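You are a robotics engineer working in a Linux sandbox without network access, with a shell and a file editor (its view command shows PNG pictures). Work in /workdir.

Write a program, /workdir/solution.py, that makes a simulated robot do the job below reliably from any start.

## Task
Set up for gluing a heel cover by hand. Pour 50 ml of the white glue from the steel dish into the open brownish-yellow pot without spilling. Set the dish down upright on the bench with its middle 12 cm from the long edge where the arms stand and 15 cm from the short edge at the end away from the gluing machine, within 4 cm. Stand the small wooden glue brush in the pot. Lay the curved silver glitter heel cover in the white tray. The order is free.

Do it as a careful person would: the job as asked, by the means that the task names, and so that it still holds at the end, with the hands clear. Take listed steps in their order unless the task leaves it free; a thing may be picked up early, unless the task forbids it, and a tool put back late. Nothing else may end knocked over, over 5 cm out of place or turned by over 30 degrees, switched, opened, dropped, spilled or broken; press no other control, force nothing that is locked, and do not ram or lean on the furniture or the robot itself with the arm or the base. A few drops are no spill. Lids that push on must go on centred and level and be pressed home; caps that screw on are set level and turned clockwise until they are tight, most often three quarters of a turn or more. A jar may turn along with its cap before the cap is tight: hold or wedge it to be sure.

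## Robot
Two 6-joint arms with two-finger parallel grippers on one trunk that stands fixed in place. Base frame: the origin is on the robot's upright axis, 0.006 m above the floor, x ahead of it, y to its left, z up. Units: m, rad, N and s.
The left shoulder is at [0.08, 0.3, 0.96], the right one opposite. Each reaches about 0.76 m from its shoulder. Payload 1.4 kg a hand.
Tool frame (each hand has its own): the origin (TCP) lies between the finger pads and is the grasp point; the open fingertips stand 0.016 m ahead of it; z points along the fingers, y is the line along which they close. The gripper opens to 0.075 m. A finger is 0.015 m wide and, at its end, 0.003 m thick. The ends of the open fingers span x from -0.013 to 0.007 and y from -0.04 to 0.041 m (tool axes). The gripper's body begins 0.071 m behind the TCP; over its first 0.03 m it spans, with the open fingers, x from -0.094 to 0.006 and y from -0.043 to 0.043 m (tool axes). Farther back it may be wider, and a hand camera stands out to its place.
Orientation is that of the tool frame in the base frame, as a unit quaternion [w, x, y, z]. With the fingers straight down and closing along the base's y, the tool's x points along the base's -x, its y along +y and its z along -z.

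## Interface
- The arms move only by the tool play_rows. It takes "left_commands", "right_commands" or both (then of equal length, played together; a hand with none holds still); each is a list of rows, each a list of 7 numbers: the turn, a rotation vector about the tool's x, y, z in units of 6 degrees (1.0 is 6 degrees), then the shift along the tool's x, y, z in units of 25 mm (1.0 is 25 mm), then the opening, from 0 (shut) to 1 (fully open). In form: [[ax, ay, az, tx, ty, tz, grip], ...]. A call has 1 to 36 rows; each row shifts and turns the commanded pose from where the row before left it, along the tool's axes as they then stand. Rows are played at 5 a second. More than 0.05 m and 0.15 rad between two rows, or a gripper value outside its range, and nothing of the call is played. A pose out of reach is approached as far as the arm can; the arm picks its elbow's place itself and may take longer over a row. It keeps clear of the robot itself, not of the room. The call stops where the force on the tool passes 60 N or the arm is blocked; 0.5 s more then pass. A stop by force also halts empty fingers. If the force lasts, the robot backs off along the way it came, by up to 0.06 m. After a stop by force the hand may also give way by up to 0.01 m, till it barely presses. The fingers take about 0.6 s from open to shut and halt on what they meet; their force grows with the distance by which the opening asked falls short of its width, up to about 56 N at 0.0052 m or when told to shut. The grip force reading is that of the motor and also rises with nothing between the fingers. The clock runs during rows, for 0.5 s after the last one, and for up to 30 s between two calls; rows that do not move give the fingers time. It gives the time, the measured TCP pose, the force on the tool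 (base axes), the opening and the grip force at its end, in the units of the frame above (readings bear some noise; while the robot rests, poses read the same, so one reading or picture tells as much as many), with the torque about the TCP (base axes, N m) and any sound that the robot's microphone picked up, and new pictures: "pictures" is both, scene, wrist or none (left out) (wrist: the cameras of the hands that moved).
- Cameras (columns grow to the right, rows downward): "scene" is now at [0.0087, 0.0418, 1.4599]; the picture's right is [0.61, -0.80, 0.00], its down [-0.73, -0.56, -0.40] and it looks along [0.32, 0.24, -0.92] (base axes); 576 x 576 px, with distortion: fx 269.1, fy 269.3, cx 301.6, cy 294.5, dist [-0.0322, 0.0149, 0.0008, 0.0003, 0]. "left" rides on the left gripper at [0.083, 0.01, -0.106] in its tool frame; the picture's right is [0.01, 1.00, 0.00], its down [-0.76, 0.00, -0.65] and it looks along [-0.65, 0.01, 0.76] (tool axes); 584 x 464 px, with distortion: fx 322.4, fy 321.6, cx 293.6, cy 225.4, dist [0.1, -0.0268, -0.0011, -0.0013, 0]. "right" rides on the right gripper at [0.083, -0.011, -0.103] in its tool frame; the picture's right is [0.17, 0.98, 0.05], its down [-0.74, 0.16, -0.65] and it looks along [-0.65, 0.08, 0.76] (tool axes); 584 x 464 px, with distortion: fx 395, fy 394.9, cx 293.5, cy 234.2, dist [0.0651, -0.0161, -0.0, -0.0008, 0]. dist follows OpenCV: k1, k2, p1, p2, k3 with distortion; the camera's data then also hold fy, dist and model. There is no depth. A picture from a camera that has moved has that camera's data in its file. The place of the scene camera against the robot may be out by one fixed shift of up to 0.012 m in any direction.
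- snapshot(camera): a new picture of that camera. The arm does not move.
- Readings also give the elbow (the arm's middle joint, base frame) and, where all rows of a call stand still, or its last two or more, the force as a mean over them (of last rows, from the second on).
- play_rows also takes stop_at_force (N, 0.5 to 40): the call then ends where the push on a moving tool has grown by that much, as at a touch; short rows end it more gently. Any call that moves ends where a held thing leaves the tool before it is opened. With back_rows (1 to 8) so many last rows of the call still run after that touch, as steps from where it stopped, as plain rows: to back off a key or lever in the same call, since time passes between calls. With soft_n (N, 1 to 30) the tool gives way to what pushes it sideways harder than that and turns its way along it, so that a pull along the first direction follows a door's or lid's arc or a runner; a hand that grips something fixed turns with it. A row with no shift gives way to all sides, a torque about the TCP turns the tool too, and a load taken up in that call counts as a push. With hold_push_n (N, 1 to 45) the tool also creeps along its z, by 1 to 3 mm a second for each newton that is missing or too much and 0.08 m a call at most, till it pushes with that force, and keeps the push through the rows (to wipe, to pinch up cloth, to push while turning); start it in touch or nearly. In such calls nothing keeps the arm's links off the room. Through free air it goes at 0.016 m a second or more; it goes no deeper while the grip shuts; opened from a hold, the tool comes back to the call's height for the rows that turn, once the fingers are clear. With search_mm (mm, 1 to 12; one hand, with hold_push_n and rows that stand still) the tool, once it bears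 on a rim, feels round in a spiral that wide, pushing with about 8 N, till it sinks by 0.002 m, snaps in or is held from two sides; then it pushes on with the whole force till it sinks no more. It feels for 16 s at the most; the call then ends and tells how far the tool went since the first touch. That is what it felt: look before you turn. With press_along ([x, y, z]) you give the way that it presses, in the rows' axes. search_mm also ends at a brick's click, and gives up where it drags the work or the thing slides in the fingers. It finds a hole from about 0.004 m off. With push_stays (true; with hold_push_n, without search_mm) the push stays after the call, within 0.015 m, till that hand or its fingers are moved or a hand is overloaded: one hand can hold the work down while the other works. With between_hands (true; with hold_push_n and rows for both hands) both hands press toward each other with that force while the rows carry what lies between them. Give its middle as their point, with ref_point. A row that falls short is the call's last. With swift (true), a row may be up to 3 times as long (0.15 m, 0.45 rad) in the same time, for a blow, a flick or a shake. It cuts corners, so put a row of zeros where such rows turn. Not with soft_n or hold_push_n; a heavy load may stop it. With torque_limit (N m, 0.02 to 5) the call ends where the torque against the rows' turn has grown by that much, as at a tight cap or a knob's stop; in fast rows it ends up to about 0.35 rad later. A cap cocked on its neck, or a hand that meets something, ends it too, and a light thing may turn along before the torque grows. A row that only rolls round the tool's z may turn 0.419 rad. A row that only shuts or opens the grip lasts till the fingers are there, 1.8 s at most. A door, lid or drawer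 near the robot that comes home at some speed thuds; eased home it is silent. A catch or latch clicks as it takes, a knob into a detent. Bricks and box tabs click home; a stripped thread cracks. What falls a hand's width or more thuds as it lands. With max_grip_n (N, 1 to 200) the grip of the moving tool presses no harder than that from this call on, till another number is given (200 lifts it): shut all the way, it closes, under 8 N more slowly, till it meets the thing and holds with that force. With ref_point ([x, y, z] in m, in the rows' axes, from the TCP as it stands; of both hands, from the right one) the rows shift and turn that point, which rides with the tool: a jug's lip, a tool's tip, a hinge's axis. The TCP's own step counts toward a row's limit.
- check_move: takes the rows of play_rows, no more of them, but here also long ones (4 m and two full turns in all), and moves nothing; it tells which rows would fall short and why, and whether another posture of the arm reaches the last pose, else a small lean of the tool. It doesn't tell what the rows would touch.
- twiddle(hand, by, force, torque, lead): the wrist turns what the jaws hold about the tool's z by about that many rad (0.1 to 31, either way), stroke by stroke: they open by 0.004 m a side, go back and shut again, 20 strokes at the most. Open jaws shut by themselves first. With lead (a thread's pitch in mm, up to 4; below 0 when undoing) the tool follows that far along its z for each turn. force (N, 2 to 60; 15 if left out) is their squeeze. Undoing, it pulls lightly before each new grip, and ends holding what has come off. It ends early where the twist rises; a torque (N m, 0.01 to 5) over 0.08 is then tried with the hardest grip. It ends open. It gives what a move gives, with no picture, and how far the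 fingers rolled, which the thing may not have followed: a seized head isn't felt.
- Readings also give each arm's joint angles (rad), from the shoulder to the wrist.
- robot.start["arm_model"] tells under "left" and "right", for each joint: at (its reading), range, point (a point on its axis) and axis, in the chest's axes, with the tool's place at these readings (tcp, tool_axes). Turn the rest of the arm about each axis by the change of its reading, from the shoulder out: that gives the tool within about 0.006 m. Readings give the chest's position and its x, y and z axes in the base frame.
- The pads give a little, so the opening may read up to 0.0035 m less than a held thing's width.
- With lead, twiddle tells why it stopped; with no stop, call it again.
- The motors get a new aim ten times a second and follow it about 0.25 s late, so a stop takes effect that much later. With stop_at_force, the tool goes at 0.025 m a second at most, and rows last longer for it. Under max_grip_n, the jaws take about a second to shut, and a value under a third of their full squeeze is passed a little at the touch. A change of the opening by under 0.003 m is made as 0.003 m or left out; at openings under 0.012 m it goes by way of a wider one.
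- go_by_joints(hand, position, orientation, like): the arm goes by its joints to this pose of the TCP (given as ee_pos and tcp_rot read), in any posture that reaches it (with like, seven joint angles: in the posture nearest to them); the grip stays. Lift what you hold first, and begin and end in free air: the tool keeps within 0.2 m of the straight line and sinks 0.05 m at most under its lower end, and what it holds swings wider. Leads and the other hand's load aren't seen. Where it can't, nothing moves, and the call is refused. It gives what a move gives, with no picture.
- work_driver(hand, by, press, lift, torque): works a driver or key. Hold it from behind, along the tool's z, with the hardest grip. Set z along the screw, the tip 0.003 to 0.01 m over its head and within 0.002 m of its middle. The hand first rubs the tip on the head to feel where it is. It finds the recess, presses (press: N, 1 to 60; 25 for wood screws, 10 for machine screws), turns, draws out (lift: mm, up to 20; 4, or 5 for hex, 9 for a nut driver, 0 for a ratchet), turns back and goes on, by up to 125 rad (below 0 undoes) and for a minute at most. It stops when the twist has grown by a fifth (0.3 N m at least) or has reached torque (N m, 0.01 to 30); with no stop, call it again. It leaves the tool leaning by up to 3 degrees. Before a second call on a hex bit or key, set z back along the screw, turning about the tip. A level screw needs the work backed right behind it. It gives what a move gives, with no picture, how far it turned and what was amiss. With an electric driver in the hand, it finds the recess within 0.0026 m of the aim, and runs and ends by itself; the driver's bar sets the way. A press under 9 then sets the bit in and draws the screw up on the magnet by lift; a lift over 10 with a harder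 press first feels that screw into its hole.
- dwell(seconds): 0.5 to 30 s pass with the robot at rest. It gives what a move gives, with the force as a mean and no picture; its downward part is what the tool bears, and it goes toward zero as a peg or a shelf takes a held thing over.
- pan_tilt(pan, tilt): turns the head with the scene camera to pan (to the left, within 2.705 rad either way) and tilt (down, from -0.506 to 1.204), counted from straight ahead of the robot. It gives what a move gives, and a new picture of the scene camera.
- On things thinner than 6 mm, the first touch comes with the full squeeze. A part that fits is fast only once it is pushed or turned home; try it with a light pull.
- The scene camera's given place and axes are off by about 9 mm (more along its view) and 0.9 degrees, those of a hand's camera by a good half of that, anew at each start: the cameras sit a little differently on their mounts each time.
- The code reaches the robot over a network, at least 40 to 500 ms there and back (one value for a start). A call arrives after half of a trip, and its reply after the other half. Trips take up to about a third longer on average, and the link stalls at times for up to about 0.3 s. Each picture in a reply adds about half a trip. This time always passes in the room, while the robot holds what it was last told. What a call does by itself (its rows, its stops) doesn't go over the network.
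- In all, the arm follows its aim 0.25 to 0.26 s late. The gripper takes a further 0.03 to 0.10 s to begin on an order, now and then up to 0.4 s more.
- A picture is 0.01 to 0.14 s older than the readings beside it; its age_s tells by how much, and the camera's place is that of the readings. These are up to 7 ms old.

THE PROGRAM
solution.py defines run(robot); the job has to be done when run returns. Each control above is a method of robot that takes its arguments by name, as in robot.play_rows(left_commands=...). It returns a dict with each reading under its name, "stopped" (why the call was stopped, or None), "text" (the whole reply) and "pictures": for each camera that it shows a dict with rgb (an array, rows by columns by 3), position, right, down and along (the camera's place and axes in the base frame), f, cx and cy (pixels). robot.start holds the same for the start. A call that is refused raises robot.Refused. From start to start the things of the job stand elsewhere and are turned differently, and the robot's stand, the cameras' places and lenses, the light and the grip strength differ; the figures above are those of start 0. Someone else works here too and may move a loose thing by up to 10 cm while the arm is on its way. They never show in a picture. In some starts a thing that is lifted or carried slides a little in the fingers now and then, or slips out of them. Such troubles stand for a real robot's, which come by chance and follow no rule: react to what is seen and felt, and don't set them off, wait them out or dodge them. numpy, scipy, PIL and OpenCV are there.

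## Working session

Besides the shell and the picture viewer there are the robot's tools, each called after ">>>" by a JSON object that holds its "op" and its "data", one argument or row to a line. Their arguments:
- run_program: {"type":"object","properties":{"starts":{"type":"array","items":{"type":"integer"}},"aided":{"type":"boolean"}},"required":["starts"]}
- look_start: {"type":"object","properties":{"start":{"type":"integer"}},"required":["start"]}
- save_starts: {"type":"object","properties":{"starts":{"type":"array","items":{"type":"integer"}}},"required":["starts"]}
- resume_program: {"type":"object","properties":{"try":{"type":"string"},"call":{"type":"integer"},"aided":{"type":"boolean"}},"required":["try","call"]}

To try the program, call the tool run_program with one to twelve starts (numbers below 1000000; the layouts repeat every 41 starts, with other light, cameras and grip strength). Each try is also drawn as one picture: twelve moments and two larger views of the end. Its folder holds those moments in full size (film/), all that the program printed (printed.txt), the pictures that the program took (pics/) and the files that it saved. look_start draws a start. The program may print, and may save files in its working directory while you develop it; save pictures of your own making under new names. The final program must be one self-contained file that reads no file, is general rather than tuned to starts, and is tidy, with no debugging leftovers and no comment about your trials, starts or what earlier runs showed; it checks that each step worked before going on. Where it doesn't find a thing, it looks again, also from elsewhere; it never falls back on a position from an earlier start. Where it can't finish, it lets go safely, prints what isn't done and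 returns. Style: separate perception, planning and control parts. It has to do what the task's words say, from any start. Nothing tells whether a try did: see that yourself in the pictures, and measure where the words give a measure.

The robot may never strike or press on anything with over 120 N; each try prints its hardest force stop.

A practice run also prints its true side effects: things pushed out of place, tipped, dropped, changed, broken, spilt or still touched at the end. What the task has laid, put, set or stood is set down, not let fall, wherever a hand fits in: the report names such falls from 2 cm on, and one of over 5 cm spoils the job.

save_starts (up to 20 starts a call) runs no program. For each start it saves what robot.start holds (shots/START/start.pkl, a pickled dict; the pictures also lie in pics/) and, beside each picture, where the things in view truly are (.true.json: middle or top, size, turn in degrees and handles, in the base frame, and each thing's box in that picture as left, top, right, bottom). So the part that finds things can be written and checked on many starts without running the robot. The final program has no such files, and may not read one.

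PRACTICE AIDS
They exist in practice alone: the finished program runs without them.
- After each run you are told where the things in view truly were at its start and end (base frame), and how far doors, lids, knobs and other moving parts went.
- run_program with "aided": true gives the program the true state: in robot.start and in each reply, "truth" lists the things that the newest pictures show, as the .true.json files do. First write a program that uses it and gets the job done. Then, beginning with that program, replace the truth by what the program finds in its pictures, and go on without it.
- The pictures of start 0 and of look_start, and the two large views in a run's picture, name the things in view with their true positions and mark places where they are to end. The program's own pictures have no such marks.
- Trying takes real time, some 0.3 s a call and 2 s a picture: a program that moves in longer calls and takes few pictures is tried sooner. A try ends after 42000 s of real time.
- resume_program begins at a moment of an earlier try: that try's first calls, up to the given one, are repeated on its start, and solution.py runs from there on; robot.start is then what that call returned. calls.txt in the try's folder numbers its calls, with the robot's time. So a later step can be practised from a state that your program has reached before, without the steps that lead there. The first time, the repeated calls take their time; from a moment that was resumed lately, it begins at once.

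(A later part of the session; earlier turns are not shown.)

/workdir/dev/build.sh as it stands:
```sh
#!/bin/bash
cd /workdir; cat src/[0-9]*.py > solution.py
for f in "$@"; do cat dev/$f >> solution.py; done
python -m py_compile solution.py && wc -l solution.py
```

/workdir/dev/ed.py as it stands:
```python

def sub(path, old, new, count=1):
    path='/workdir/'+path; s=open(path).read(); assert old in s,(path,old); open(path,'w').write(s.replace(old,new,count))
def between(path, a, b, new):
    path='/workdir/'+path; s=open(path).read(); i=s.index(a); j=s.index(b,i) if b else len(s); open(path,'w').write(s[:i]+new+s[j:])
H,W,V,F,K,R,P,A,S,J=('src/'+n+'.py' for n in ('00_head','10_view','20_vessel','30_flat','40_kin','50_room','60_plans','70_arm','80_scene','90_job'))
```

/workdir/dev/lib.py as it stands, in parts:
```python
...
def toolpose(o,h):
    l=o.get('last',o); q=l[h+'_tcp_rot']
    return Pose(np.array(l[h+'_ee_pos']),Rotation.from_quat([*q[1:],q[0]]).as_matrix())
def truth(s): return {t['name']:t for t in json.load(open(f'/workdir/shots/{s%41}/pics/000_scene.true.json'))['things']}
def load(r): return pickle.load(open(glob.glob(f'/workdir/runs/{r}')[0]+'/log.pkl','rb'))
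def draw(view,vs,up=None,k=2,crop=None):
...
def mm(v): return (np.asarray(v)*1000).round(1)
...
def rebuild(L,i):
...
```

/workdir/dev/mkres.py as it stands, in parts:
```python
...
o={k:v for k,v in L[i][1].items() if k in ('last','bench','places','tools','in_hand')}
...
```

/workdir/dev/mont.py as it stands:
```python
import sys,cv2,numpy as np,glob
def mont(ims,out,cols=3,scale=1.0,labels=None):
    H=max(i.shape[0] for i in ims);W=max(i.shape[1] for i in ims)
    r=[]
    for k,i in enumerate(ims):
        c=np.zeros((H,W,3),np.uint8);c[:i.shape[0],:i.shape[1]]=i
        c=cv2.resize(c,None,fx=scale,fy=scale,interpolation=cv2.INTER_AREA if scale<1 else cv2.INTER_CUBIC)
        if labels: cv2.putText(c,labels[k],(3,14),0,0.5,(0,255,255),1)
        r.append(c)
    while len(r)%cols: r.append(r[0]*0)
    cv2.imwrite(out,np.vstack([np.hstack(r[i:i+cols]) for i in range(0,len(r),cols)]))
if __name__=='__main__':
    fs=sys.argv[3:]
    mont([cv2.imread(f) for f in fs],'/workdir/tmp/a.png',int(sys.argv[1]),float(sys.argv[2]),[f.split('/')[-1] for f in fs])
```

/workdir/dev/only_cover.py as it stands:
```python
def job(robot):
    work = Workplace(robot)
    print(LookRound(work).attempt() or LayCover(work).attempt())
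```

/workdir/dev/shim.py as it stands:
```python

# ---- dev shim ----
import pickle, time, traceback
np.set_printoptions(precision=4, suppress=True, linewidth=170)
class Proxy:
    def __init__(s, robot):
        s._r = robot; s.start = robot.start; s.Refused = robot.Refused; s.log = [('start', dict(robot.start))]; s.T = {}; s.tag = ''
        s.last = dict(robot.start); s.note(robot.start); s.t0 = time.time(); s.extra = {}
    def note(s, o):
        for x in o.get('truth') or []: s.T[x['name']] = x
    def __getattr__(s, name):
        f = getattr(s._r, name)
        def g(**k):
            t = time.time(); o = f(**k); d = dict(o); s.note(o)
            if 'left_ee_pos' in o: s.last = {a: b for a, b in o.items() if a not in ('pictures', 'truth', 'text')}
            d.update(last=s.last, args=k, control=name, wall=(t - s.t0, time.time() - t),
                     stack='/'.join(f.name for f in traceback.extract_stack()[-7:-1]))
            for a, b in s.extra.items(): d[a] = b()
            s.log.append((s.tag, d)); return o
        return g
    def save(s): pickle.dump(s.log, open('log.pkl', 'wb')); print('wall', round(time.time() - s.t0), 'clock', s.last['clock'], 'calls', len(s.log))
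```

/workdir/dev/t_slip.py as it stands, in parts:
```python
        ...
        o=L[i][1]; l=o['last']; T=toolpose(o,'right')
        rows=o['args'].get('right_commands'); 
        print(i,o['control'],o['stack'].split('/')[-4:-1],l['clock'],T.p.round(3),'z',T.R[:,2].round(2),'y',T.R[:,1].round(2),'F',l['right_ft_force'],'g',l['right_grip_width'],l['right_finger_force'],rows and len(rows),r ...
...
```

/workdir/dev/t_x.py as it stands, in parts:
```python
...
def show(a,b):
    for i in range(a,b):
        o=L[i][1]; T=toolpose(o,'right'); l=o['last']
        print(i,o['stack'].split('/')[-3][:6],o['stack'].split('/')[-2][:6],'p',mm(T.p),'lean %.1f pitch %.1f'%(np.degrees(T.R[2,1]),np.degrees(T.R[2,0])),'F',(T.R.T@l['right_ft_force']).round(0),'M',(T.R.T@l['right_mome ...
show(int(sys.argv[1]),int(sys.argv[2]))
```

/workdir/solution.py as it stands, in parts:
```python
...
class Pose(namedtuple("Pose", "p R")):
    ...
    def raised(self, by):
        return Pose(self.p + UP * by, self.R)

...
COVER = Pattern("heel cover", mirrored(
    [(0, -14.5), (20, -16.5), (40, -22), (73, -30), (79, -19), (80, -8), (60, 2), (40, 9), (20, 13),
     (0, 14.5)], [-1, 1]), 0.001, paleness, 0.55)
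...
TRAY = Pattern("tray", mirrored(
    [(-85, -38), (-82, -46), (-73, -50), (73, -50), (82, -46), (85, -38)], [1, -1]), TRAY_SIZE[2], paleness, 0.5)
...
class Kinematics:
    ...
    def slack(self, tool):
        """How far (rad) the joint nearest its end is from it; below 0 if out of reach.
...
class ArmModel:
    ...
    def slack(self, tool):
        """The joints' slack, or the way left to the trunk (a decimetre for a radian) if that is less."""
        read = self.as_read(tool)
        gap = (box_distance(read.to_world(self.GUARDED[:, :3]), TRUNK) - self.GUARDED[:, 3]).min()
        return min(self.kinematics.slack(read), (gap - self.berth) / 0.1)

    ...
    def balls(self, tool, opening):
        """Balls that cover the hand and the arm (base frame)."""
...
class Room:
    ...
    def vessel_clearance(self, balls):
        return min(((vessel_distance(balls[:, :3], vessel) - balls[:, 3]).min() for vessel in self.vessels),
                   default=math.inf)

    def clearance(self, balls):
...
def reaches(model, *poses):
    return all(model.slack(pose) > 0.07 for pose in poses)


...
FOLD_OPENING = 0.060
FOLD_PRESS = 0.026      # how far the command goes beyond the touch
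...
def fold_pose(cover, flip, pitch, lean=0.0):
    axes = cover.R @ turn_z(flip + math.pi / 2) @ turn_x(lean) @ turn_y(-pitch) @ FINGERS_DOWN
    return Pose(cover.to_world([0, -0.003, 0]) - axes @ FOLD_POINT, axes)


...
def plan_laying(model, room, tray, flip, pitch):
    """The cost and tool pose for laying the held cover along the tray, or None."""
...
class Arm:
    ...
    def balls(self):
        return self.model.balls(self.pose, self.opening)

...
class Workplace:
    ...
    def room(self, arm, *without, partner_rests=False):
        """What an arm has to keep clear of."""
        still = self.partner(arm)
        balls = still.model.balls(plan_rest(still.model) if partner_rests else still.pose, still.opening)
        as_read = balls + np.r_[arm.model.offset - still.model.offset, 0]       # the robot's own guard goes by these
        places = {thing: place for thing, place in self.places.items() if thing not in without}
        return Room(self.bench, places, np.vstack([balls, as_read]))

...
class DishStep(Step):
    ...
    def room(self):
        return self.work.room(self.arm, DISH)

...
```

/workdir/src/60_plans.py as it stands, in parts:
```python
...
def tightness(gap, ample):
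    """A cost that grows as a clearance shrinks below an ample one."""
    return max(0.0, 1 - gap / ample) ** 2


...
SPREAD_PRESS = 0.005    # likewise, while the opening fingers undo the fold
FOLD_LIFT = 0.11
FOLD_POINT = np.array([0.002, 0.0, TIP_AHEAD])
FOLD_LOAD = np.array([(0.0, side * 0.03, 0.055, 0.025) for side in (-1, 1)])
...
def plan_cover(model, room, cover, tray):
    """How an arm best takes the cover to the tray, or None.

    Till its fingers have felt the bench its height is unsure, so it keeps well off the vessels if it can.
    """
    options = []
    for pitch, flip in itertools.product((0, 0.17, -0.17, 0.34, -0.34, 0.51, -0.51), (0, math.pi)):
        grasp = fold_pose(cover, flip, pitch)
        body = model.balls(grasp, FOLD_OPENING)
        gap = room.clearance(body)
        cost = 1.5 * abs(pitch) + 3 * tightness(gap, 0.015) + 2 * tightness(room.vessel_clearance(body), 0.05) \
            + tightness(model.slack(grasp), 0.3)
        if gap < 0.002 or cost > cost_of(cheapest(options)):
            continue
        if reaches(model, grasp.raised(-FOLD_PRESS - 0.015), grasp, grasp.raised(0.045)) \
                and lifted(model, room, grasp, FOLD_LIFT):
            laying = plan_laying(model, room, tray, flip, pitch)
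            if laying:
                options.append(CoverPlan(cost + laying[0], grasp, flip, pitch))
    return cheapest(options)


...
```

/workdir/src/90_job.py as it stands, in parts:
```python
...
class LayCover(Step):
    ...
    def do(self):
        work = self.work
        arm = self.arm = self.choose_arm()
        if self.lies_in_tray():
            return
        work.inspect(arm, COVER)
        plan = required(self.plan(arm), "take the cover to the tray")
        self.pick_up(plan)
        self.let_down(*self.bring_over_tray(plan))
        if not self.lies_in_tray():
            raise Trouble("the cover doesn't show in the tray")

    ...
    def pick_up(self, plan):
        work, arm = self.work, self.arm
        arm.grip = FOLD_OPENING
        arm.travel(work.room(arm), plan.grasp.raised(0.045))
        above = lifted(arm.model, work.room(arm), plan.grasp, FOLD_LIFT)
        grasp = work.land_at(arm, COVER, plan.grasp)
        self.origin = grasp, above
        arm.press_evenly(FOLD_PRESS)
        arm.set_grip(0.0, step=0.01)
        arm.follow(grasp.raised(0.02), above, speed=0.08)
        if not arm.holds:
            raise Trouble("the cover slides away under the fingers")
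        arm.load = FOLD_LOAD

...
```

```bash
cd /workdir/dev && export OMP_NUM_THREADS=1 && cat > t_pinch.py <<'E'
from lib import *
rows=[]
for f in sorted(glob.glob('/workdir/runs/'+sys.argv[1]+'/log.pkl')):
    L=pickle.load(open(f,'rb')); st=[o.get('stack','') for t,o in L]
    for i in range(1,len(L)-8):
        if 'press_evenly' in st[i] and 'press_evenly' not in st[i-1]:
            j=i
            while 'press_evenly' in st[j+1]: j+=1
            k=j+1
            while k+1<len(L) and 'set_grip' in st[k+1]: k+=1
            if k+2>=len(L): continue
            h='right' if L[i][1]['args'].get('right_commands') else 'left'
            A,B,C=(toolpose(L[n][1],h) for n in (i-1,j,k)); l=lambda n,key: np.array(L[n][1]['last'][h+'_'+key])
            F=np.mean([B.R.T@l(n,'ft_force') for n in (j,j-1,j-2)],0); M=np.mean([B.R.T@l(n,'moment') for n in (j,j-1,j-2)],0)
            F0=np.mean([B.R.T@l(n,'ft_force') for n in (i-4,i-5,i-6)],0); M0=np.mean([B.R.T@l(n,'moment') for n in (i-4,i-5,i-6)],0)
            ok=any('bring_over' in s for s in st[k+1:k+4])
            rows.append((round(np.degrees(A.R[2,0])),f.split('/')[-2].replace('start',''),i,h[0],'ok ' if ok else 'BAD','n',j-i,'slide',(B.R.T@(B.p-A.p)*1e3)[:2].round().astype(int),'lean %.1f %.1f %.1f'%tuple(np.degrees([A.R[2,1],B.R[2,1],C.R[2,1]])),'F',F.round().astype(int),'M',M[[0,2]].round(2),'M0 %.2f'%M0[0],'g %.1f'%(l(k,'grip_width')*1e3)))
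import collections
print(collections.Counter((round(r[0]/10),r[4]) for r in rows))
for r in sorted(rows,key=lambda r:r[0]):
    if abs(r[0])>15 or r[4]=='BAD' or len(sys.argv)>2: print(*r)
E
python t_pinch.py '0[2-5]*'; cat mkres.py; cat state.py | head -30
```

```text
Counter({(0, 'BAD'): 36, (-1, 'BAD'): 24, (-2, 'BAD'): 12, (1, 'BAD'): 8, (-3, 'BAD'): 5})
-31 052_10638 40 r BAD n 12 slide [-16  13] lean -2.9 -5.0 -5.9 F [ -4  -5 -10] M [ 0.11 -0.04] M0 0.07 g 0.0
-31 052_10638 81 r BAD n 12 slide [-12  11] lean -2.5 -3.7 -4.5 F [-3 -5 -8] M [ 0.09 -0.11] M0 0.06 g 0.0
-31 052_10638 120 r BAD n 4 slide [-9 10] lean -2.4 -2.1 -2.4 F [-2 -4 -9] M [ 0.09 -0.03] M0 0.06 g 0.0
-30 052_10638 155 r BAD n 7 slide [-14   8] lean -3.4 -3.2 -4.2 F [ 0 -3 -8] M [ 0.06 -0.07] M0 0.06 g 0.0
-29 052_10638 193 r BAD n 3 slide [-12   3] lean -3.5 -3.7 -3.8 F [ 1 -1 -9] M [ 0.06 -0.01] M0 0.01 g 1.0
-23 048_9417 39 l BAD n 5 slide [-12   2] lean -0.6 -1.4 -1.1 F [ -3  -1 -14] M [-0.02 -0.04] M0 0.05 g 2.3
-21 027_101 43 r BAD n 6 slide [-7  5] lean -4.5 -7.0 -5.9 F [ -2  -5 -13] M [-0.12  0.05] M0 0.05 g 1.6
-21 033_101 42 r BAD n 5 slide [-8  7] lean -4.9 -6.2 -5.4 F [ -1  -7 -13] M [-0.05  0.02] M0 0.05 g 6.2
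-20 023_15 37 r BAD n 5 slide [-3  7] lean -0.4 -0.6 0.2 F [ -2  -4 -10] M [ 0.01 -0.05] M0 -0.00 g 2.6
-20 024_27 41 r BAD n 5 slide [-3  8] lean 3.0 2.5 3.1 F [ -2  -6 -11] M [ 0.07 -0.03] M0 0.00 g 2.5
-20 035_1573 36 r BAD n 4 slide [-3  5] lean -1.1 -0.7 -0.3 F [ -1  -4 -11] M [ 0.05 -0.04] M0 0.03 g 6.4
-19 022_78 40 r BAD n 3 slide [-3  6] lean -1.8 -0.6 0.2 F [-2 -1 -8] M [-0.04  0.05] M0 0.06 g 2.6
-19 023_18 42 r BAD n 4 slide [-3  5] lean -0.5 -0.7 -0.2 F [ -1  -6 -11] M [ 0.04 -0.01] M0 0.02 g 2.6
-19 037_4528 21 r BAD n 7 slide [-3  6] lean 1.6 -0.6 1.3 F [ -1  -6 -12] M [ 0.02 -0.05] M0 0.03 g 2.6
-18 027_857 39 r BAD n 5 slide [-2  6] lean -0.2 -0.7 0.6 F [ 1 -6 -9] M [-0.   -0.04] M0 0.06 g 2.4
-18 033_857 42 r BAD n 7 slide [-2  4] lean -0.2 -0.5 0.2 F [ 1 -6 -9] M [ 0.02 -0.04] M0 0.06 g 6.2
-17 045_1233 26 r BAD n 5 slide [0 4] lean 2.5 1.0 2.0 F [  3  -6 -10] M [-0.02 -0.02] M0 0.00 g 2.6
-13 020_36 36 r BAD n 6 slide [0 5] lean 7.9 6.2 6.5 F [ -1  -4 -13] M [ 0.04 -0.12] M0 0.02 g 2.5
-12 020_23 39 r BAD n 4 slide [-1  4] lean 1.8 1.9 2.6 F [-1 -2 -8] M [ 0.04 -0.  ] M0 0.04 g 5.9
-12 035_1358 33 r BAD n 5 slide [-3  5] lean 0.8 0.2 1.0 F [ 2 -6 -9] M [-0.01 -0.03] M0 0.04 g 2.3
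-12 035_1733 37 r BAD n 4 slide [0 1] lean -1.0 -1.0 -0.0 F [  2  -6 -10] M [0.02 0.05] M0 0.03 g 2.4
-11 020_28 26 l BAD n 4 slide [0 1] lean -0.3 -1.0 -0.9 F [  2  -2 -14] M [-0.07  0.01] M0 -0.01 g 2.5
-11 020_5 25 r BAD n 5 slide [-1  4] lean 0.9 0.3 1.2 F [ 2 -6 -9] M [ 0.02 -0.03] M0 0.05 g 2.5
-11 023_11 21 r BAD n 5 slide [1 3] lean -0.1 -1.0 -0.5 F [  2  -7 -10] M [-0.02 -0.01] M0 0.05 g 2.7
-11 027_508 42 r BAD n 4 slide [-2  3] lean -0.8 -1.5 0.1 F [  0  -6 -13] M [-0.02  0.1 ] M0 0.03 g 2.5
-11 035_1003 40 r BAD n 5 slide [0 2] lean -4.1 -5.2 -4.2 F [  1  -5 -12] M [-0.03  0.06] M0 0.04 g 2.2
-10 020_22 43 l BAD n 4 slide [-2  0] lean -0.6 -1.6 -1.3 F [  3  -2 -14] M [0.04 0.02] M0 0.03 g 2.6
-10 022_26 41 l BAD n 5 slide [-2 -1] lean -1.2 -1.8 -2.0 F [  0   0 -11] M [-0.04  0.  ] M0 0.02 g 7.1
-10 037_3903 41 r BAD n 6 slide [1 1] lean -1.8 -4.4 -2.6 F [  0  -4 -14] M [-0.01  0.01] M0 0.04 g 2.5
-10 041_8442 40 r BAD n 6 slide [0 2] lean 0.2 -0.9 0.4 F [ 2 -5 -8] M [-0.01 -0.01] M0 0.07 g 2.6
-10 045_8442 40 r BAD n 5 slide [0 2] lean 0.0 -0.7 -0.1 F [ 1 -3 -7] M [ 0.04 -0.02] M0 0.08 g 2.3
-9 023_8 37 r BAD n 3 slide [-2  6] lean -5.6 -4.4 -3.9 F [  0  -4 -12] M [-0.01  0.03] M0 0.02 g 2.6
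-9 033_160 46 r BAD n 5 slide [0 2] lean -0.2 -0.9 0.1 F [-2 -1 -9] M [ 0. -0.] M0 0.05 g 2.2
-8 035_1233 26 r BAD n 4 slide [1 1] lean 2.0 1.3 2.0 F [ 5 -6 -8] M [-0.03 -0.01] M0 0.02 g 2.5
-7 023_2 35 r BAD n 3 slide [-1  6] lean -3.6 -2.3 -1.6 F [ -1   0 -10] M [0.07 0.06] M0 0.07 g 2.5
-7 035_1829 22 r BAD n 4 slide [0 2] lean 0.7 0.2 1.2 F [  3  -6 -10] M [-0.02 -0.01] M0 0.05 g 2.4
-7 037_3405 36 r BAD n 3 slide [0 1] lean -2.1 -2.5 -1.9 F [  1  -7 -11] M [-0.05  0.01] M0 0.01 g 6.5
-6 023_4 35 r BAD n 4 slide [1 1] lean 5.3 4.8 5.5 F [  0  -4 -13] M [-0.02 -0.03] M0 0.01 g 2.4
-6 024_34 42 r BAD n 5 slide [3 0] lean 7.1 5.3 5.9 F [  1  -4 -10] M [-0.05 -0.01] M0 0.04 g 2.4
-6 037_3694 22 r BAD n 5 slide [1 2] lean 6.2 4.7 4.9 F [  0  -4 -13] M [-0.01 -0.03] M0 0.06 g 2.7
-6 051_10131 26 r BAD n 4 slide [0 4] lean 5.2 4.8 5.5 F [ -1  -1 -14] M [-0.05 -0.01] M0 0.07 g 2.4
-4 022_69 39 l BAD n 4 slide [-1  1] lean -0.4 -0.7 -0.6 F [  3  -1 -11] M [ 0.   -0.01] M0 0.01 g 2.4
-4 035_1640 22 r BAD n 3 slide [0 2] lean 1.3 1.3 2.1 F [  2  -5 -10] M [-0.01 -0.01] M0 0.03 g 2.4
-3 020_21 35 r BAD n 4 slide [0 1] lean 0.2 -0.6 0.3 F [  1  -2 -12] M [-0.06 -0.01] M0 0.03 g 2.6
-3 022_64 21 r BAD n 5 slide [1 2] lean 2.2 1.5 2.1 F [ 2 -3 -8] M [-0.02 -0.03] M0 0.08 g 2.5
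-3 024_24 22 r BAD n 4 slide [0 1] lean -0.0 -1.0 0.4 F [  0  -2 -12] M [-0.04  0.02] M0 0.02 g 2.6
-2 023_17 40 r BAD n 6 slide [1 1] lean 5.4 3.7 4.4 F [ 0 -1 -9] M [ 0.05 -0.06] M0 0.04 g 9.6
-2 023_17 71 r BAD n 5 slide [0 3] lean 4.9 4.0 4.6 F [ 1 -2 -9] M [0.01 0.02] M0 0.04 g 2.4
-2 024_39 22 r BAD n 3 slide [ 3 -6] lean -0.2 -0.5 -1.3 F [ -3   5 -14] M [-0.05 -0.01] M0 -0.05 g 8.7
-2 035_1499 26 r BAD n 4 slide [0 1] lean 1.7 1.5 2.3 F [ 4 -6 -8] M [0.02 0.04] M0 0.02 g 2.4
-2 037_4322 33 r BAD n 9 slide [-6  8] lean 4.3 3.9 4.2 F [ 3 -4 -9] M [ 0.03 -0.01] M0 0.02 g 2.5
-2 037_5354 35 r BAD n 4 slide [1 2] lean 0.1 -1.0 -0.5 F [  2  -5 -12] M [-0.11 -0.01] M0 0.04 g 2.5
-2 041_6383 43 r BAD n 5 slide [ 0 -1] lean -6.2 -4.1 -5.3 F [  1   4 -13] M [-0.02 -0.02] M0 -0.03 g 5.6
-2 045_1499 23 r BAD n 5 slide [-1  4] lean 2.0 1.5 2.1 F [-1  0 -9] M [ 0.03 -0.02] M0 0.04 g 2.4
-2 049_9417 34 r BAD n 6 slide [-1 -3] lean -6.3 -4.0 -4.8 F [  0   2 -11] M [ 0.01 -0.05] M0 -0.05 g 2.5
-1 022_1 31 r BAD n 4 slide [ 3 -3] lean 3.2 4.6 2.6 F [ -1   5 -12] M [ 0.03 -0.05] M0 -0.01 g 2.3
-1 023_13 21 r BAD n 4 slide [0 2] lean 1.6 0.9 1.3 F [  2  -4 -11] M [ 0.07 -0.03] M0 0.02 g 2.5
-1 023_9 27 l BAD n 3 slide [-1  0] lean -0.4 -0.6 -0.5 F [  2   0 -10] M [-0.14  0.  ] M0 0.02 g 6.7
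-1 024_31 47 r BAD n 4 slide [ 3 -3] lean 3.8 3.8 3.3 F [ -2   6 -10] M [-0.06 -0.05] M0 -0.06 g 2.8
-1 035_1937 35 r BAD n 5 slide [0 1] lean 3.5 1.6 2.4 F [  2  -4 -11] M [-0.08  0.01] M0 0.03 g 5.9
-1 035_2139 27 r BAD n 4 slide [ 5 -5] lean -1.8 -1.4 -2.2 F [ -2   5 -11] M [-0.   -0.05] M0 -0.05 g 2.4
-1 037_4941 23 r BAD n 4 slide [1 1] lean 0.3 -0.9 0.1 F [  2  -4 -12] M [-0.12 -0.02] M0 0.04 g 2.6
0 022_14 37 r BAD n 3 slide [0 2] lean -2.1 -2.4 -1.5 F [  1  -3 -10] M [-0.06  0.05] M0 0.01 g 2.6
0 024_20 37 r BAD n 4 slide [0 7] lean -0.6 1.1 1.8 F [ -1  -1 -12] M [0.05 0.03] M0 0.04 g 10.2
0 027_137 44 r BAD n 3 slide [0 1] lean -1.9 -2.0 -1.8 F [  1  -2 -11] M [0.02 0.05] M0 0.04 g 2.6
0 033_137 41 r BAD n 3 slide [0 2] lean -1.9 -2.3 -1.8 F [ 2 -5 -9] M [-0.05  0.04] M0 0.01 g 6.7
0 037_3281 26 r BAD n 6 slide [-1  2] lean -1.8 -4.1 -3.3 F [  2  -6 -12] M [0.04 0.  ] M0 0.02 g 2.1
0 037_4113 22 r BAD n 4 slide [0 4] lean -0.1 0.7 1.8 F [  2  -3 -10] M [0.01 0.05] M0 0.01 g 2.2
0 037_4735 21 r BAD n 3 slide [ 5 -7] lean 0.4 -0.8 -1.6 F [ -1   4 -13] M [-0.   -0.02] M0 -0.03 g 2.5
0 045_6383 43 r BAD n 6 slide [5 9] lean 6.2 4.3 4.5 F [ -2  -4 -14] M [ 0.01 -0.02] M0 0.06 g 6.2
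1 024_2 44 r BAD n 8 slide [0 1] lean 0.7 -2.9 -2.4 F [  2  -6 -10] M [-0.15  0.01] M0 0.04 g 2.7
1 024_20 62 r BAD n 3 slide [ 4 -7] lean 0.5 -0.8 -1.2 F [ -1   4 -13] M [-0.01 -0.04] M0 -0.04 g 2.4
1 024_38 31 r BAD n 4 slide [0 4] lean -2.1 -1.5 -0.8 F [  1  -3 -12] M [-0.01  0.03] M0 0.01 g 2.5
1 037_5147 49 l BAD n 6 slide [0 1] lean -0.4 -2.1 -2.0 F [ 3 -1 -9] M [-0.03  0.04] M0 0.01 g 2.5
1 041_6177 31 r BAD n 6 slide [ 4 -6] lean -3.5 -1.5 -2.7 F [ -2   5 -10] M [-0.06  0.  ] M0 -0.03 g 2.4
4 020_30 40 r BAD n 5 slide [ 7 -8] lean -4.0 -3.6 -4.4 F [ -2   5 -12] M [ 0.03 -0.06] M0 -0.04 g 2.7
4 027_101 78 r BAD n 5 slide [ 4 -5] lean 3.3 4.9 3.8 F [ -1   3 -10] M [ 0.1  -0.04] M0 -0.03 g 2.6
8 022_35 21 r BAD n 3 slide [  7 -11] lean -1.0 -2.8 -3.7 F [  1   5 -11] M [0.08 0.01] M0 -0.02 g 2.4
10 022_32 22 r BAD n 4 slide [10 -8] lean -0.6 -0.4 -1.3 F [  2   4 -16] M [-0.05 -0.04] M0 -0.02 g 2.5
11 024_33 21 r BAD n 4 slide [ 6 -6] lean 1.5 1.7 0.6 F [  1   5 -10] M [-0.04 -0.03] M0 -0.04 g 2.7
12 035_2038 30 r BAD n 7 slide [10 -9] lean 0.3 3.1 1.8 F [  1   5 -11] M [ 0.04 -0.06] M0 -0.06 g 2.4
12 037_5561 47 r BAD n 4 slide [ 5 -7] lean -1.8 -1.9 -2.7 F [ 0  5 -9] M [-0.04 -0.03] M0 -0.02 g 2.5
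12 045_2038 33 r BAD n 8 slide [ 9 -9] lean 0.5 3.1 1.9 F [  1   5 -11] M [ 0.01 -0.05] M0 -0.06 g 2.4
12 045_5561 43 r BAD n 4 slide [ 5 -6] lean -1.4 -1.9 -2.5 F [ 0  5 -9] M [-0.04 -0.04] M0 -0.05 g 2.5
14 035_1100 44 r BAD n 5 slide [  8 -10] lean -7.4 -6.6 -7.6 F [  2   4 -12] M [-0.03 -0.04] M0 -0.06 g 2.6
# mkres.py RUN call  -> dev/state.py : embeds the state of a traced run at a look, for resume_program
from lib import *
import base64, zlib
L=load(sys.argv[1]); i=int(sys.argv[2]); s=dict(L[0][1]); s['pictures']={c:dict(p,rgb=np.zeros_like(p['rgb'])) for c,p in s['pictures'].items()}
o={k:v for k,v in L[i][1].items() if k in ('last','bench','places','tools','in_hand')}
aim={h:toolpose(s,h) for h in ('left','right')}; grip={h:.075 for h in aim}; shift={}
for _,e in L[1:i+1]:
    if e['control']=='play_rows':
        for h in aim:
            for r in e['args'].get(h+'_commands',[]): aim[h]=aim[h]@Pose(np.array(r[3:6])*.025,turn(np.array(r[:3])*radians(6))); grip[h]=r[6]*.075
    if e['control']=='go_by_joints':
        q=e['args']['orientation']; aim[e['args']['hand']]=Pose(np.array(e['args']['position']),Rotation.from_quat([*q[1:],q[0]]).as_matrix())
    if e['control']=='snapshot' and 'pose' in e:
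        h=e['args']['camera']; shift[h]=(Pose(*e['tools'][h]).inverse()@Pose(*e['pose'])).p
blob=base64.b64encode(zlib.compress(pickle.dumps((s,o,{h:tuple(a) for h,a in aim.items()},grip,shift)))).decode()
open('state.py','w').write(f'''
BLOB = "{blob}"
def restore(robot):
    import base64, zlib
    s, o, aim, grip, shift = pickle.loads(zlib.decompress(base64.b64decode(BLOB)))
    robot.start = s; robot.last = dict(o['last']); robot.log[0] = ('start', s)
    w = Workplace(robot); w.link.readings.update(o['last']); w.bench = Bench(Pose(*o['bench'][0]), o['bench'][1])
    def ves(d): return Vessel(DISH if d['shape'] == 'dish' else POT, d['scale'], d['centre'], d['axis'], d['level'])
    N = {{t.name: t for t in THINGS}}; w.places = {{N[k]: ves(p) if isinstance(p, dict) else Pose(*p) for k, p in o['places'].items()}}
    for a in (w.hand, w.other):
        T = Pose(*o['tools'][a.side]); r = a.read_pose; a.model.offset = T.p - r.p; a.aim = Pose(*aim[a.side]); a.grip = grip[a.side]
        sw = bearing(r.to_world(a.model.kinematics.wrist) - a.model.kinematics.base); a.model.droop = turn_z(-sw) @ turn_vector(r.R @ T.R.T)
        a.trim = a.aim.p - r.p
        if a.side in shift: a.model.camera_shift = shift[a.side] - a.model.mount.p; a.camera_shifts = [a.model.camera_shift] * 5
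    ih = o['in_hand']
    return w, ves(ih) if isinstance(ih, dict) else ih and Pose(*ih)
''')
print(len(blob), {h:mm(aim[h].p-toolpose(L[i][1],h).p) for h in aim})

BLOB = "eJzt1X2UlXWdAHBmYAiVNM2KUx4FOyoicOaNAcx8WMkecg5mbJZZ7HSZucy9uzNzx5k7AiplJxGpm2Y+sAcszfWFg6KVL6UmXlYzDXJFfAH1bL7kG8sqUGhqWfvc+9wZBsfw7D+1Z8/nczjwPM/v5fv7fX+/7+X8Ectn7jesbHE0vvC+3nyuuzvdFp1aGJFPL8xHZ2yrHjastSPX+i/Hj62dXLt/R3p+viWdbunO9R4/9su1k+un1jdNLLU0NE6dOLZucm1dQ8PcpFe+tbulJ5cvd6utnVruVVtX7jRx7KTSS2OlZ+lPrqc1HXeNv08r9SxP1j9TZ64z3VWZqL48TxKy0tzek+1uWZBty2fKa5w6pTJrtqs93dM/c+3kuuTzP+eyXfmxqa72jnSyhWm1U0rTNUyrzFw3ub6hsfTPlLryaqdMLe9wWm1dJV66Y15uQXloXWPd9FJbfd2U+vLA2sbpc/fvybZn9k7S9Mam8pbrm5KZa+vqp/b32ztNUwYWkeyxdkp/v72TVE5DeV2N/R0GZylJcEN5ivr+DkPzVJl5SKKS70MyVVc56/o9qWpqmlL6p7GhqZyqpvK64n4DWRjIVe20pulJEqaXHuJk1TfGS2vNpHvzY+NMZfPZXFclC6VrMqlyzNOnTJ/e3y21sLySL++5QpX7MHdiZWD9ntRVvu1J6Ny5+2fSqbax3amuiWPz2Y58JZW1jcnZ1c2NCjXlux6FwyoKBwy68dHcaHwYPNwTnjxtx5QwuOoX9Ru+uHppGOxsOueg7664K10YPfjiJ73PWzuq7uhti8LgtHmzN+9a86e4dzJzWOxOvqQL79+rCsrjittWlqwKgxfnl4XB7l+XPJiuLCk57iRIdM6z4U2Hnjuw6jC44vbPbV9y+O3pwkHvKJEoDG5pKCscPKRM4sY7kriVxsFXIAm17Z5LvjL+tXvDYGs5wJxBMX9/99kP3Dr9jDB4Y9KBXxgx5rIweHNq8y9X77giHnXVhvXfPCSXLgyqoGS+e469f9F1tx0QBhu/vfas0TeviKcppbdxS5zNwYWU9N785B2vfemWTWFx01Ol7rfE2Wwc8V+nFD4UJ3Gvckq654fkpT/5/U3pwoF7l1eS/V/1Z/+3Sa7C4Inky8CqBqV/YPZiJesDB5IufOCdpTco/4cMLb9BB3DI0CJMNrV+7C8uv/a3nw+D71eu1p7dvXX1lv0/2X1NGLz+5lNHbnrhq/FRvP37n5581caBUfHtGVSYyYQ/DQ49pOau6rD4yLBMKa3xEayYs+6EpoPj5Oxdnkn/jzY9t/2wmZPC8wfivvqz8xs773s8Pt49dVrqW+4+cN8nVMb1rzddbu7/OtBvr+aBvQ05wnS8ur3LOTm6DYeV0xJvIrl86cKo7mxrvq8nXlLpv7ia3tZ0V7r8OGpgX4UPd/V1di+a3NKa60lP7uzryGdTPT2pRVFhdEtPujXX1Zvv6WvNR5fFvxDlnlHhfV1tSZfLouZhS6KZVfOipdGcaHxzVfPwJVGmvlDTll/UnS4NqZ4/LVp2UdI6vFB1QnTqqaee8pdY+a/mYflo3rKZY/77c7cfvmT7pcGnj+qrXjXq28WLR+788KzT/hBEcXOhpnxqUaYu01iKlmkaHOvEeHT+tg/9ceOrvypOGnfE7o4v7Cj256s8ekRbbkHXPgb/4fnUVY83vlI8+6yPvf+ZSQ8EuW+MuO+Sui3FJHSqI9fVvo/RtT8/5qADbns8OOaeC1d/ccPNxc6X/rhm1+ZXktFV86NwRt/tyY9pdevC+K330PIPWfy2KH4769tJNVTPL7313Zq0jWjL9r7bdmuSmOOTFa4upupPr52wpqE4aeZh259rOjOovAd7bb+mM9eW7ogKI3tSbdlU/FCTak+39MbFturK8m9WYXhP+7yh0WbPqI7/NA9fGmU+Uajuqxt8iOe92yGeNKz2oGEAAAAAAAAAAAAAAAAAAAAAAAAAAAAAAAAAAAAAAAAAAAAAAAAAAAAAAAAAAAAAAAAAAAAAAAAAAAAAAAAAAAAAAAAAAAAAAAAAAAAAAAAAAAAAAAAAAAAAAAAAAAAAAAAAAAAAAAAAAAAAAAAAAAAAAAAAAAAAAAAAAAAAAAAAAAAAAAAAAAAAAAAAAAAAAAAAAAAAAAAAAAAAAAAAAAAAAAAAAAAAAAAAAAAAAAAAAAAAAAAAAAAAAAAAAAAAAAAAAAAAAAAAAAAAAAAAAA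AAAAAAAAAAAAAAAAAAAAAAAAAAAAAAAAAAAAAAAAAAAAAAAAAAAAAAAAAAAAAAAAAAAAAAAAAAAAAAAAAAAAAAAAAAAAAAAAAAAAAAAAAAAAAAAAAAAAAAAAAAAAAAAAAAAAAAAAAAAAAAAAAAAAAAAAAAAAAAAAAAAAAAAAAAAAAAAAAAAAAAAAAAAAAAAAAAAAAAAAAAAAAAAAAAAAAAAAAAAAAAAAAAAAAAAAAAAAAAAAAAAAAAAAAAAAAAAAAAAAAAAAAAAAAAAAAAAAAAAAAAAAAAAAAAAAAAAAAAAAAAAAAAAAAAAAAAAAAAAAAAAAAAAAAAAAAAAAAAAAAAAAAAAAAAAAAAAAAAAAAAAAAAAAAAAAAAAAAAAAAAAAAAAAAAAAAAAAAAAAAAAAAAAAAAAAAAAAAAAAAAAAAAAAAAAAAAAAAAAAAAAAAAAAAAAAAAAAAAAAAAAAAAAAAAAAAAAAAAAAAAAAAAAAAAAAAAAAAAAAAAAAAAAAAAAAAAAAAAAAAAAAAAAAAAAAAAAAAAAAAAAAAAAAAAAAAAAAAAAAAAAAAAAAAAAAAAAAAAAAAAAAAAAAAAAAAAAAAAAAAAAAAAAAAAAAAAAAAAAAAAAAAAAAAAAAAAAAAAAAAAAAAAAAAAAAAAAAAAAAAAAAAAAAAAAAAAAAAAAAAAAAAAAAAAAAAAAAAAAAAAAAAAAAAAAAAAAAAAAAAAAAAAAAAAAAAAAAAAAAAAAAAAAAAAAAAAAAAAAAAAAAAAAAAAAAAAAAAAAAAAAAAAAAAAAAAAAAAAAAAAAAAAAAAAAAAAAAAAAAAAAAAAAAAAAAAAAAAAAAAAAAAAAAAAAAAAAAAAAAAAAAAAAAAAAAAAAAAAAAAAAAAAAAAAAAAAAAAAAAAAAAAAAAAAAAAAAAAAAAAAAAAAAAAAAAAAAAAAAAAAAAAAAAAAAAAAAAAAAAAAAAAAAAAAAAAAAAAAAAAAAAAAAAAAAAAAAAAAAAAAAAAAAAAA/P+2/D+qkocoH83rK9T0ZNsz+WhxNL4wqjvXm81nc11Rpi7T2DxsSZRpWhrNicY3VzUPj19OXDZzzNOf/c6/dh2yMVi1suTh4o+Oev6bVzy4KyhN1j/XXx99ddVdNYcc+qPitPZPZXM7dwR3fmZ09XFLLyyWR49oyy3YV+htP/vR8JcKLwf/uGLcxX1n3RBctPupLd/ofb4SOtWR62rfx+hPlFf+fHDfJXULJo27MnjlihMmPrrq5XLozBnhjIXHlja0qlDdujAKZ5y1pv9tUfzWsa3yNr/0tvC4hpJ4vdned9tsTRJx/NnPfP/ga9f9JPjP2y44b9MtK4uTZh62/bmmjxZT9afXTlgzM+g/kGT9nbm2dEdUGNmTasum4oeaVHu6pTcKg+sPWzuq7uhtmflDIs3eVDV7VnXz8KVRpnPZSee3j/57XSkAAAAAAAAAAAAAAAAAAAAAAAAAAAAAAAAAAAAAAAAAAAAAAAAAAAAAAAAAAAAAAAAAAAAAAAAAAAAAAAAAAAAAAAAAAAAAAAAAAAAAAAAAAAAAAAAAAAAAAAAAAAAAAAAAAAAAAAAAAAAAAAAAAAAAAAAAAAAAAAAAAAAAAAAAAAAAAAAAAAAAAAAAAAAAAAAAAAAAAAAAAAAAAAAAAAAAAAAAAAAAAAAAAAAAAAAAAAAAAAAAAAAAAAAAAAAAAAAAAAAAAAAAAAAAAAAAAAAAAAAAAAAAAAAAAAAAAAAAAAAAAAAAAAAAAAAAAAAAAAAAAAAAAAAAAAAAAAAAAAAAAAAAAAAAAAAAAAAAAAAAAAAAAAAAAAAAAAAAAAAAAAAAAAAAAAAAAAAAAAAAAAAAAAAAAAAAAAAAAAAAAAAAAAAAAAAAAAAAAAAAAAAAAAAAAAAAAAAAAAAAAAAAAAAAAAAAAAAAAAAAAAAAAAAAAAAAAAAAAAAAAAAAAAAAAAAAAAAAAAAAAAAAAAAAAAAAAAAAAAAAAAAAAAAAAAAAAAAAAAAAAAAAAAAAAAAAAAAAAAAAAAAAAAAAAAAAAAAAAAAAAAAAAAAAAAAAAAAAAAAAAAAAAAAAAAAAAAAAAAAAAAAAAAAAAAAAAAAAAAAAAAAAAAAAAAAAAAAAAAAAAAAAAAAAAAAAAAAAAAAAAAAAAAAAAAAAAAAAAAAAAAAAAAAAAAAAAAAAAAAAAAAAAAAAAAAAAAAAAAAAAAAAAAAAAAAAAAAAAAAAAAAAAAAAAAAAAAAAAAAAAAAAAAAAAAAAAAAAAAAAAAAAAAAAAAAAAAAAAAAAAAAAAAAAAAAAAAAAAAAAAAAAAAAAAAAAAAAAAAAAAAAAAAAAAAAAAAAAAAAAAAAAAAAAAAAAAAAAAAAAAAAAAAAAAAAAAAAAAAAAAAAAAAAAAA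AAAAAAAAAAAAAAAAAAAAAAAAAAAAAAAAAAAAAAAAAAAAAAAAAAAAAAAAAAAAAAAAAAAAAAAAAAAAAAAAAAAAAAAAAAAAAAAAAA+Jta/mBV8hDlo3l9hREd6fn5aHE0vjCqO9ebzWdzXVGmLtPYPGxJlGlaGs2JxjdXNQ+PX05cNnPM5adfecONW+8Pbv7BjtW/bF4dbLj3pBuzv9kVlOYq1PRk2zP5fYz+3savzyouXhc88/2Dr1337zuClT9f8d2DzrmuWB49oi23YF+hXz0vmPJPd74UjPtxT+bSV9YWP5i695Hj0i9UQqc6cl3t+xi9++1HF247+oXgsfjvulF3Ff88861Xtq9/qRw6c0Y4o+/zv449WKhuXRiFM3qWrYytit8WxW+dH28oKVTPL731nVHOXrzebO+7bbYmiTj+g7/7h4fmP/azYMGkcUfs7lhR/NOaXZtnzzstSNWfXjthzcyg/zyS9Xfm2tIdUWFkT6otm4ofalLt6ZbeKAxWlq3KzB8SafamqtmzqpuHL40ynctOOr999N/lOgEAAAAAAAAAAAAAAAAAAAAAAAAAAAAAAAAAAAAAAAAAAAAAAAAAAAAAAAAAAAAAAAAAAAAAAAAAAAAAAAAAAAAAAAAAAAAAAAAAAAAAAAAAAAAAAAAAAAAAAAAAAAAAAAAAAAAAAAAAAAAAAAAAAAAAAAAAAAAAAAAAAAAAAAAAAAAAAAAAAAAAAAAAAAAAAAAAAAAAAAAAAAAAAAAAAAAAAAAAAAAAAAAAAAAAAAAAAAAAAAAAAAAAAAAAAAAAAAAAAAAAAAAAAAAAAAAAAAAAAAAAAAAAAAAAAAAAAAAAAAAAAAAAAAAAAAAAAAAAAAAAAAAAAAAAAAAAAAAAAAAAAAAAAAAAAAAAAAAAAAAAAAAAAAAAAAAAAAAAAAAAAAAAAAAAAAAAAAAAAAAAAAAAAAAAAAAAAAAAAAAAAAAAAAAAAAAAAAAAAAAAAAAAAAAAAAAAAAAAAAAAAAAAAAAAAAAAAAAAAAAAAAAAAAAAAAAAAAAAAAAAAAAAAAAAAAAAAAAAAAAAAAAAAAAAAAAAAAAAAAAAAAAAAAAAAAAAAAAAAAAAAAAAAAAAAAAAAAAAAAAAAAAAAAAAAAAAAAAAAAAAAAAAAAAAAAAAAAAAAAAAAAAAAAAAAAAAAAAAAAAAAAAAAAAAAAAAAAAAAAAAAAAAAAAAAAAAAAAAAAAAAAAAAAAAAAAAAAAAAAAAAAAAAAAAAAAAAAAAAAAAAAAAAAAAAAAAAAAAAAAAAAAAAAAAAAAAAAAAAAAAAAAAAAAAAAAAAAAAAAAAAAAAAAAAAAAAAAAAAAAAAAAAAAAAAAAAAAAAAAAAAAAAAAAAAAAAAAAAAAAAAAAAAAAAAAAAAAAAAAAAAAAAAAAAAAAAAAAAAAAAAAAAAAAAAAAAAAAAAAAAAAAAAAAAAAAAAAAAAAAAAAAAAAAAAAAAAAAAAAAAAAAAAAAAAAAAAAAAAAAAAAAAAAAAAAAAAAAAAAAAAAAAAAAAAAAAAAAAAAAAAAAAAAAAAAAAAAAAAAAAAAAAAAAAAAAAAAAAAAAAAAAAAADA39ry20YmD1E+mtfXV9gv1dPZ0plrS3dEi6PxmavjvwrVqXw0NxofBtvWPTT8fb/7ZBhsbblgw2PnPhD2zxIGv7/7pDNfbR0bBm9Mbtixa/nwMHhz2pMnjBvztXjUmodfr1q0OF2o6Ul1tadLU5VmWz/i+uM+MuIvM8MZo465b234sVnp0tfiG5dVtV1w4EfCGcMWPfb81d88pvx1IE7/Q/lrcNXTd0y7fM6weIbcpy499qLv7j1DUHl4Z98nz//M/HNbyl/XV4LsiRavsjuX7cr3rzK46fbPbV9y+O1h8EhDWVi8ZufWT2364Jpk2pu3HzZz4rXnhMHm8ORpOxq3vGOF79F8z7H3L7rutgPCYOM3tjy1e+nbYfBQS27zEb97IWl+9APzZm/edX0Y/Nu6E5oObqyJp3nsoesfvOKCpPmx32RvPOneDWHwtc+e3bL1xrVh8OtP98YTvVYZfdRNL9a9cVU8+vhymDC4/6ZDz3k2vCne5IjUwmxv/x6HZDcs7hy8ypfef8HsquMvC4MX647etvDRP++9iaGj997jvke/V3P/1+JLo29evu3Zn4TBJXef/cCt089Izvrij41aVd13VBgsfnHVoxNPuDIMdvxl8qyXVx8e73Fkb0e2LV3e5bJEujA839qd3OWH+y4et2LOuvhi/KJ+wxdXLw2DG075+PT1219NF/bL53IdLamF6YEMFSuzhsG8Lb1j/nTarDhykvNkla1rJtSeXp8Kg539CVy8uDjr6xu/lzT3r7LYv8riwCr7Mj2lOttS7rf+Qz88d8qEC8LgB+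PK7YPq663rJt7ZO+m1MHj9jRtGX3TN1+Pb/fa3nrzjtTPjUXGVnTfyuXTmif/blZV57p01VXz3mrq1877Hp134pbh5/092X71l/3es7T2af/qlU3bv3HpyWNz85lNHbnrhq2Gw6bd3PXLmkosqRZMcTFjc9Id0nME745q6r/Mrb619MmneeuDdT18TvBg3X3vOwo4jM3FNHZnZ79HlYyqjLzvgmd9sXhY3JwuOa+o7n336E21nxtvb/lfLKRhcTsX1pekmrIyvanklx/+vyuk9Rr9Xc//XgX7Fi1pGvh59Op9sb8m2Z3+87IfHxA9xW+3dBw66qJndg+oo83q5++YnPrz0uOrRcTaeePnE+Pc/DK5/tfWIb+03PJ15Y0jlNFRqpFgJkkSc0PRc/BM5aaBuB0K/54L6+vom/w9hgG4l"
def job(robot):
    import base64, zlib
    now = robot.dwell(seconds=0.5); robot.start = pickle.loads(zlib.decompress(base64.b64decode(BLOB))); robot.log[0] = ('start', robot.start)
    work = Workplace(robot); work.link.readings.update(now)
    for a in (work.hand, work.other): a.grip = a.opening; a.stay()
    for S in (LookRound, StandBrush): print(S.__name__, S(work).attempt())
```

```bash
cd /workdir && rm dev/state.py && grep -n "def tightness" -A4 solution.py && grep -n "def vessel_clearance" -A14 solution.py && cd dev && export OMP_NUM_THREADS=1 && cat > t_x.py <<'E'
from lib import *
L=load('052*10638'); w=rebuild(L,11); a=w.hand; room=w.room(a,partner_rests=True); model=a.model
for pitch, flip in itertools.product((0, 0.17, -0.17, 0.34, -0.34, 0.51, -0.51), (0, math.pi)):
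    g=fold_pose(w.places[COVER],flip,pitch); body=model.balls(g,FOLD_OPENING)
    ok=reaches(model, g.raised(-FOLD_PRESS - 0.015), g, g.raised(0.045)); lay=ok and plan_laying(model,room,w.places[TRAY],flip,pitch)
    if ok: print(pitch,round(flip),'gap',mm(room.clearance(body)),'vessel',mm(room.vessel_clearance(body)),'slack %.2f'%model.slack(g),lay and round(lay[0],2))
E
python t_x.py; sed -n 1,25p t_plan.py | cut -c1-200
```

```text
1167:def tightness(gap, ample):
1168-    """A cost that grows as a clearance shrinks below an ample one."""
1169-    return max(0.0, 1 - gap / ample) ** 2
1170-
1171-
1072:    def vessel_clearance(self, balls):
1073-        return min(((vessel_distance(balls[:, :3], vessel) - balls[:, 3]).min() for vessel in self.vessels),
1074-                   default=math.inf)
1075-
1076-    def clearance(self, balls):
1077-        points = balls[:, :3]
1078-        gaps = [box_distance(points, TRUNK), ball_distance(points, self.balls)]
1079-        if self.bench is None:
1080-            gaps.append(points[:, 2] - BENCH_HEIGHT - 0.16)
1081-        else:
1082-            local = self.bench.frame.to_local(points)[:, None]
1083-            gaps.append(box_distance(local, BENCH_BOXES.swapaxes(0, 1) * self.bench.scale).min(1))
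1084-        if self.tray is not None:
1085-            local = self.tray.to_local(points)
1086-            aside = box_distance(local[:, :2], np.outer([-0.5, 0.5], TRAY_SIZE[:2] * self.bench.scale))
0 0 gap -1.5 vessel -1.5 slack 0.69 0.0
0.17 0 gap 10.5 vessel 10.5 slack 0.89 0.0
-0.17 0 gap -16.6 vessel -16.6 slack 0.41 0.2
0.34 0 gap 24.3 vessel 24.3 slack 1.06 0.0
-0.34 0 gap -34.1 vessel -34.1 slack 0.13 0.41
-0.34 3 gap 12.4 vessel 43.7 slack 0.08 0.2
0.51 0 gap 24.9 vessel 41.0 slack 1.02 0.0
-0.51 3 gap -0.8 vessel 59.8 slack 0.12 0.41
from lib import *
from t_park import Fake
from multiprocessing import Pool
what=sys.argv[1]; seed=int(sys.argv[2]) if len(sys.argv)>2 else None
import os; exec(os.environ.get('SET',''))
deg=lambda a:int(round(np.degrees(a)))
def one(s):
    r=Fake(pickle.load(open(f'../shots/{s}/start.pkl','rb'))); link=Link(r); h=Arm(link,'right').model; l=Arm(link,'left').model
    b,P=true_places(s); t0=time.process_time(); k=None
    if seed:
        rng=np.random.default_rng(seed*100+s)
        k={'cover':[COVER,TRAY],'brush':[BRUSH,POT],'dish':[DISH,POT]}[what][rng.integers(2)]
        rad={DISH:.055,POT:.04,BRUSH:.05,TRAY:.08,COVER:.05}
        for _ in range(200):
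            d=heading(rng.uniform(0,7))*rng.uniform(.05,.1); q=P[k].p+d; y=b.frame.to_local(q)[1]
            if .05<y<.21 and all(apart(q,P[n].p)>rad[k]+rad[n]+.005 for n in P if n!=k): P[k]=P[k].shifted(d); break
    rest={m:m.balls(plan_rest(m),.075) for m in (h,l)}
    lean=lambda p:deg(angle_between(p.R[:,2],-UP))
    if what=='cover':
        out=[]
        for m,o in ((l,h),(h,l)):
            room=Room(b,P,rest[o]); p=plan_cover(m,room,P[COVER],P[TRAY])
            if p: c,t=plan_laying(m,room,P[TRAY],p.flip,p.pitch); lk=plan_look(m,room,P[TRAY].p,.09,.34)
            out.append(p and f'{p.cost:.2f} pitch {deg(p.pitch)} {deg(math.asin(-t.R[2,0]))} lean {deg(math.asin(t.R[2,1]))} gap {mm(room.clearance(m.balls(t,laying_opening(t))))} z {mm(t.to_world(FOL
        if not any(out): out='NONE',P[TRAY].p,P[COVER].p
```

```bash
cd /workdir/dev && python - <<'E'
from ed import *
sub(P,"FOLD_LIFT = 0.11\n","FOLD_PITCH = 0.35       # fingers that slant more than this tend to slide, and raise no fold\nFOLD_LIFT = 0.11\n")
sub(P,"""            + tightness(model.slack(grasp), 0.3)
        if gap < 0.002""","""            + tightness(model.slack(grasp), 0.3) + 2 * (abs(pitch) > FOLD_PITCH)
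        if gap < 0.002""")
E
cd .. && dev/build.sh shim.py trace.py only_cover.py
```

```text
2498 solution.py
```

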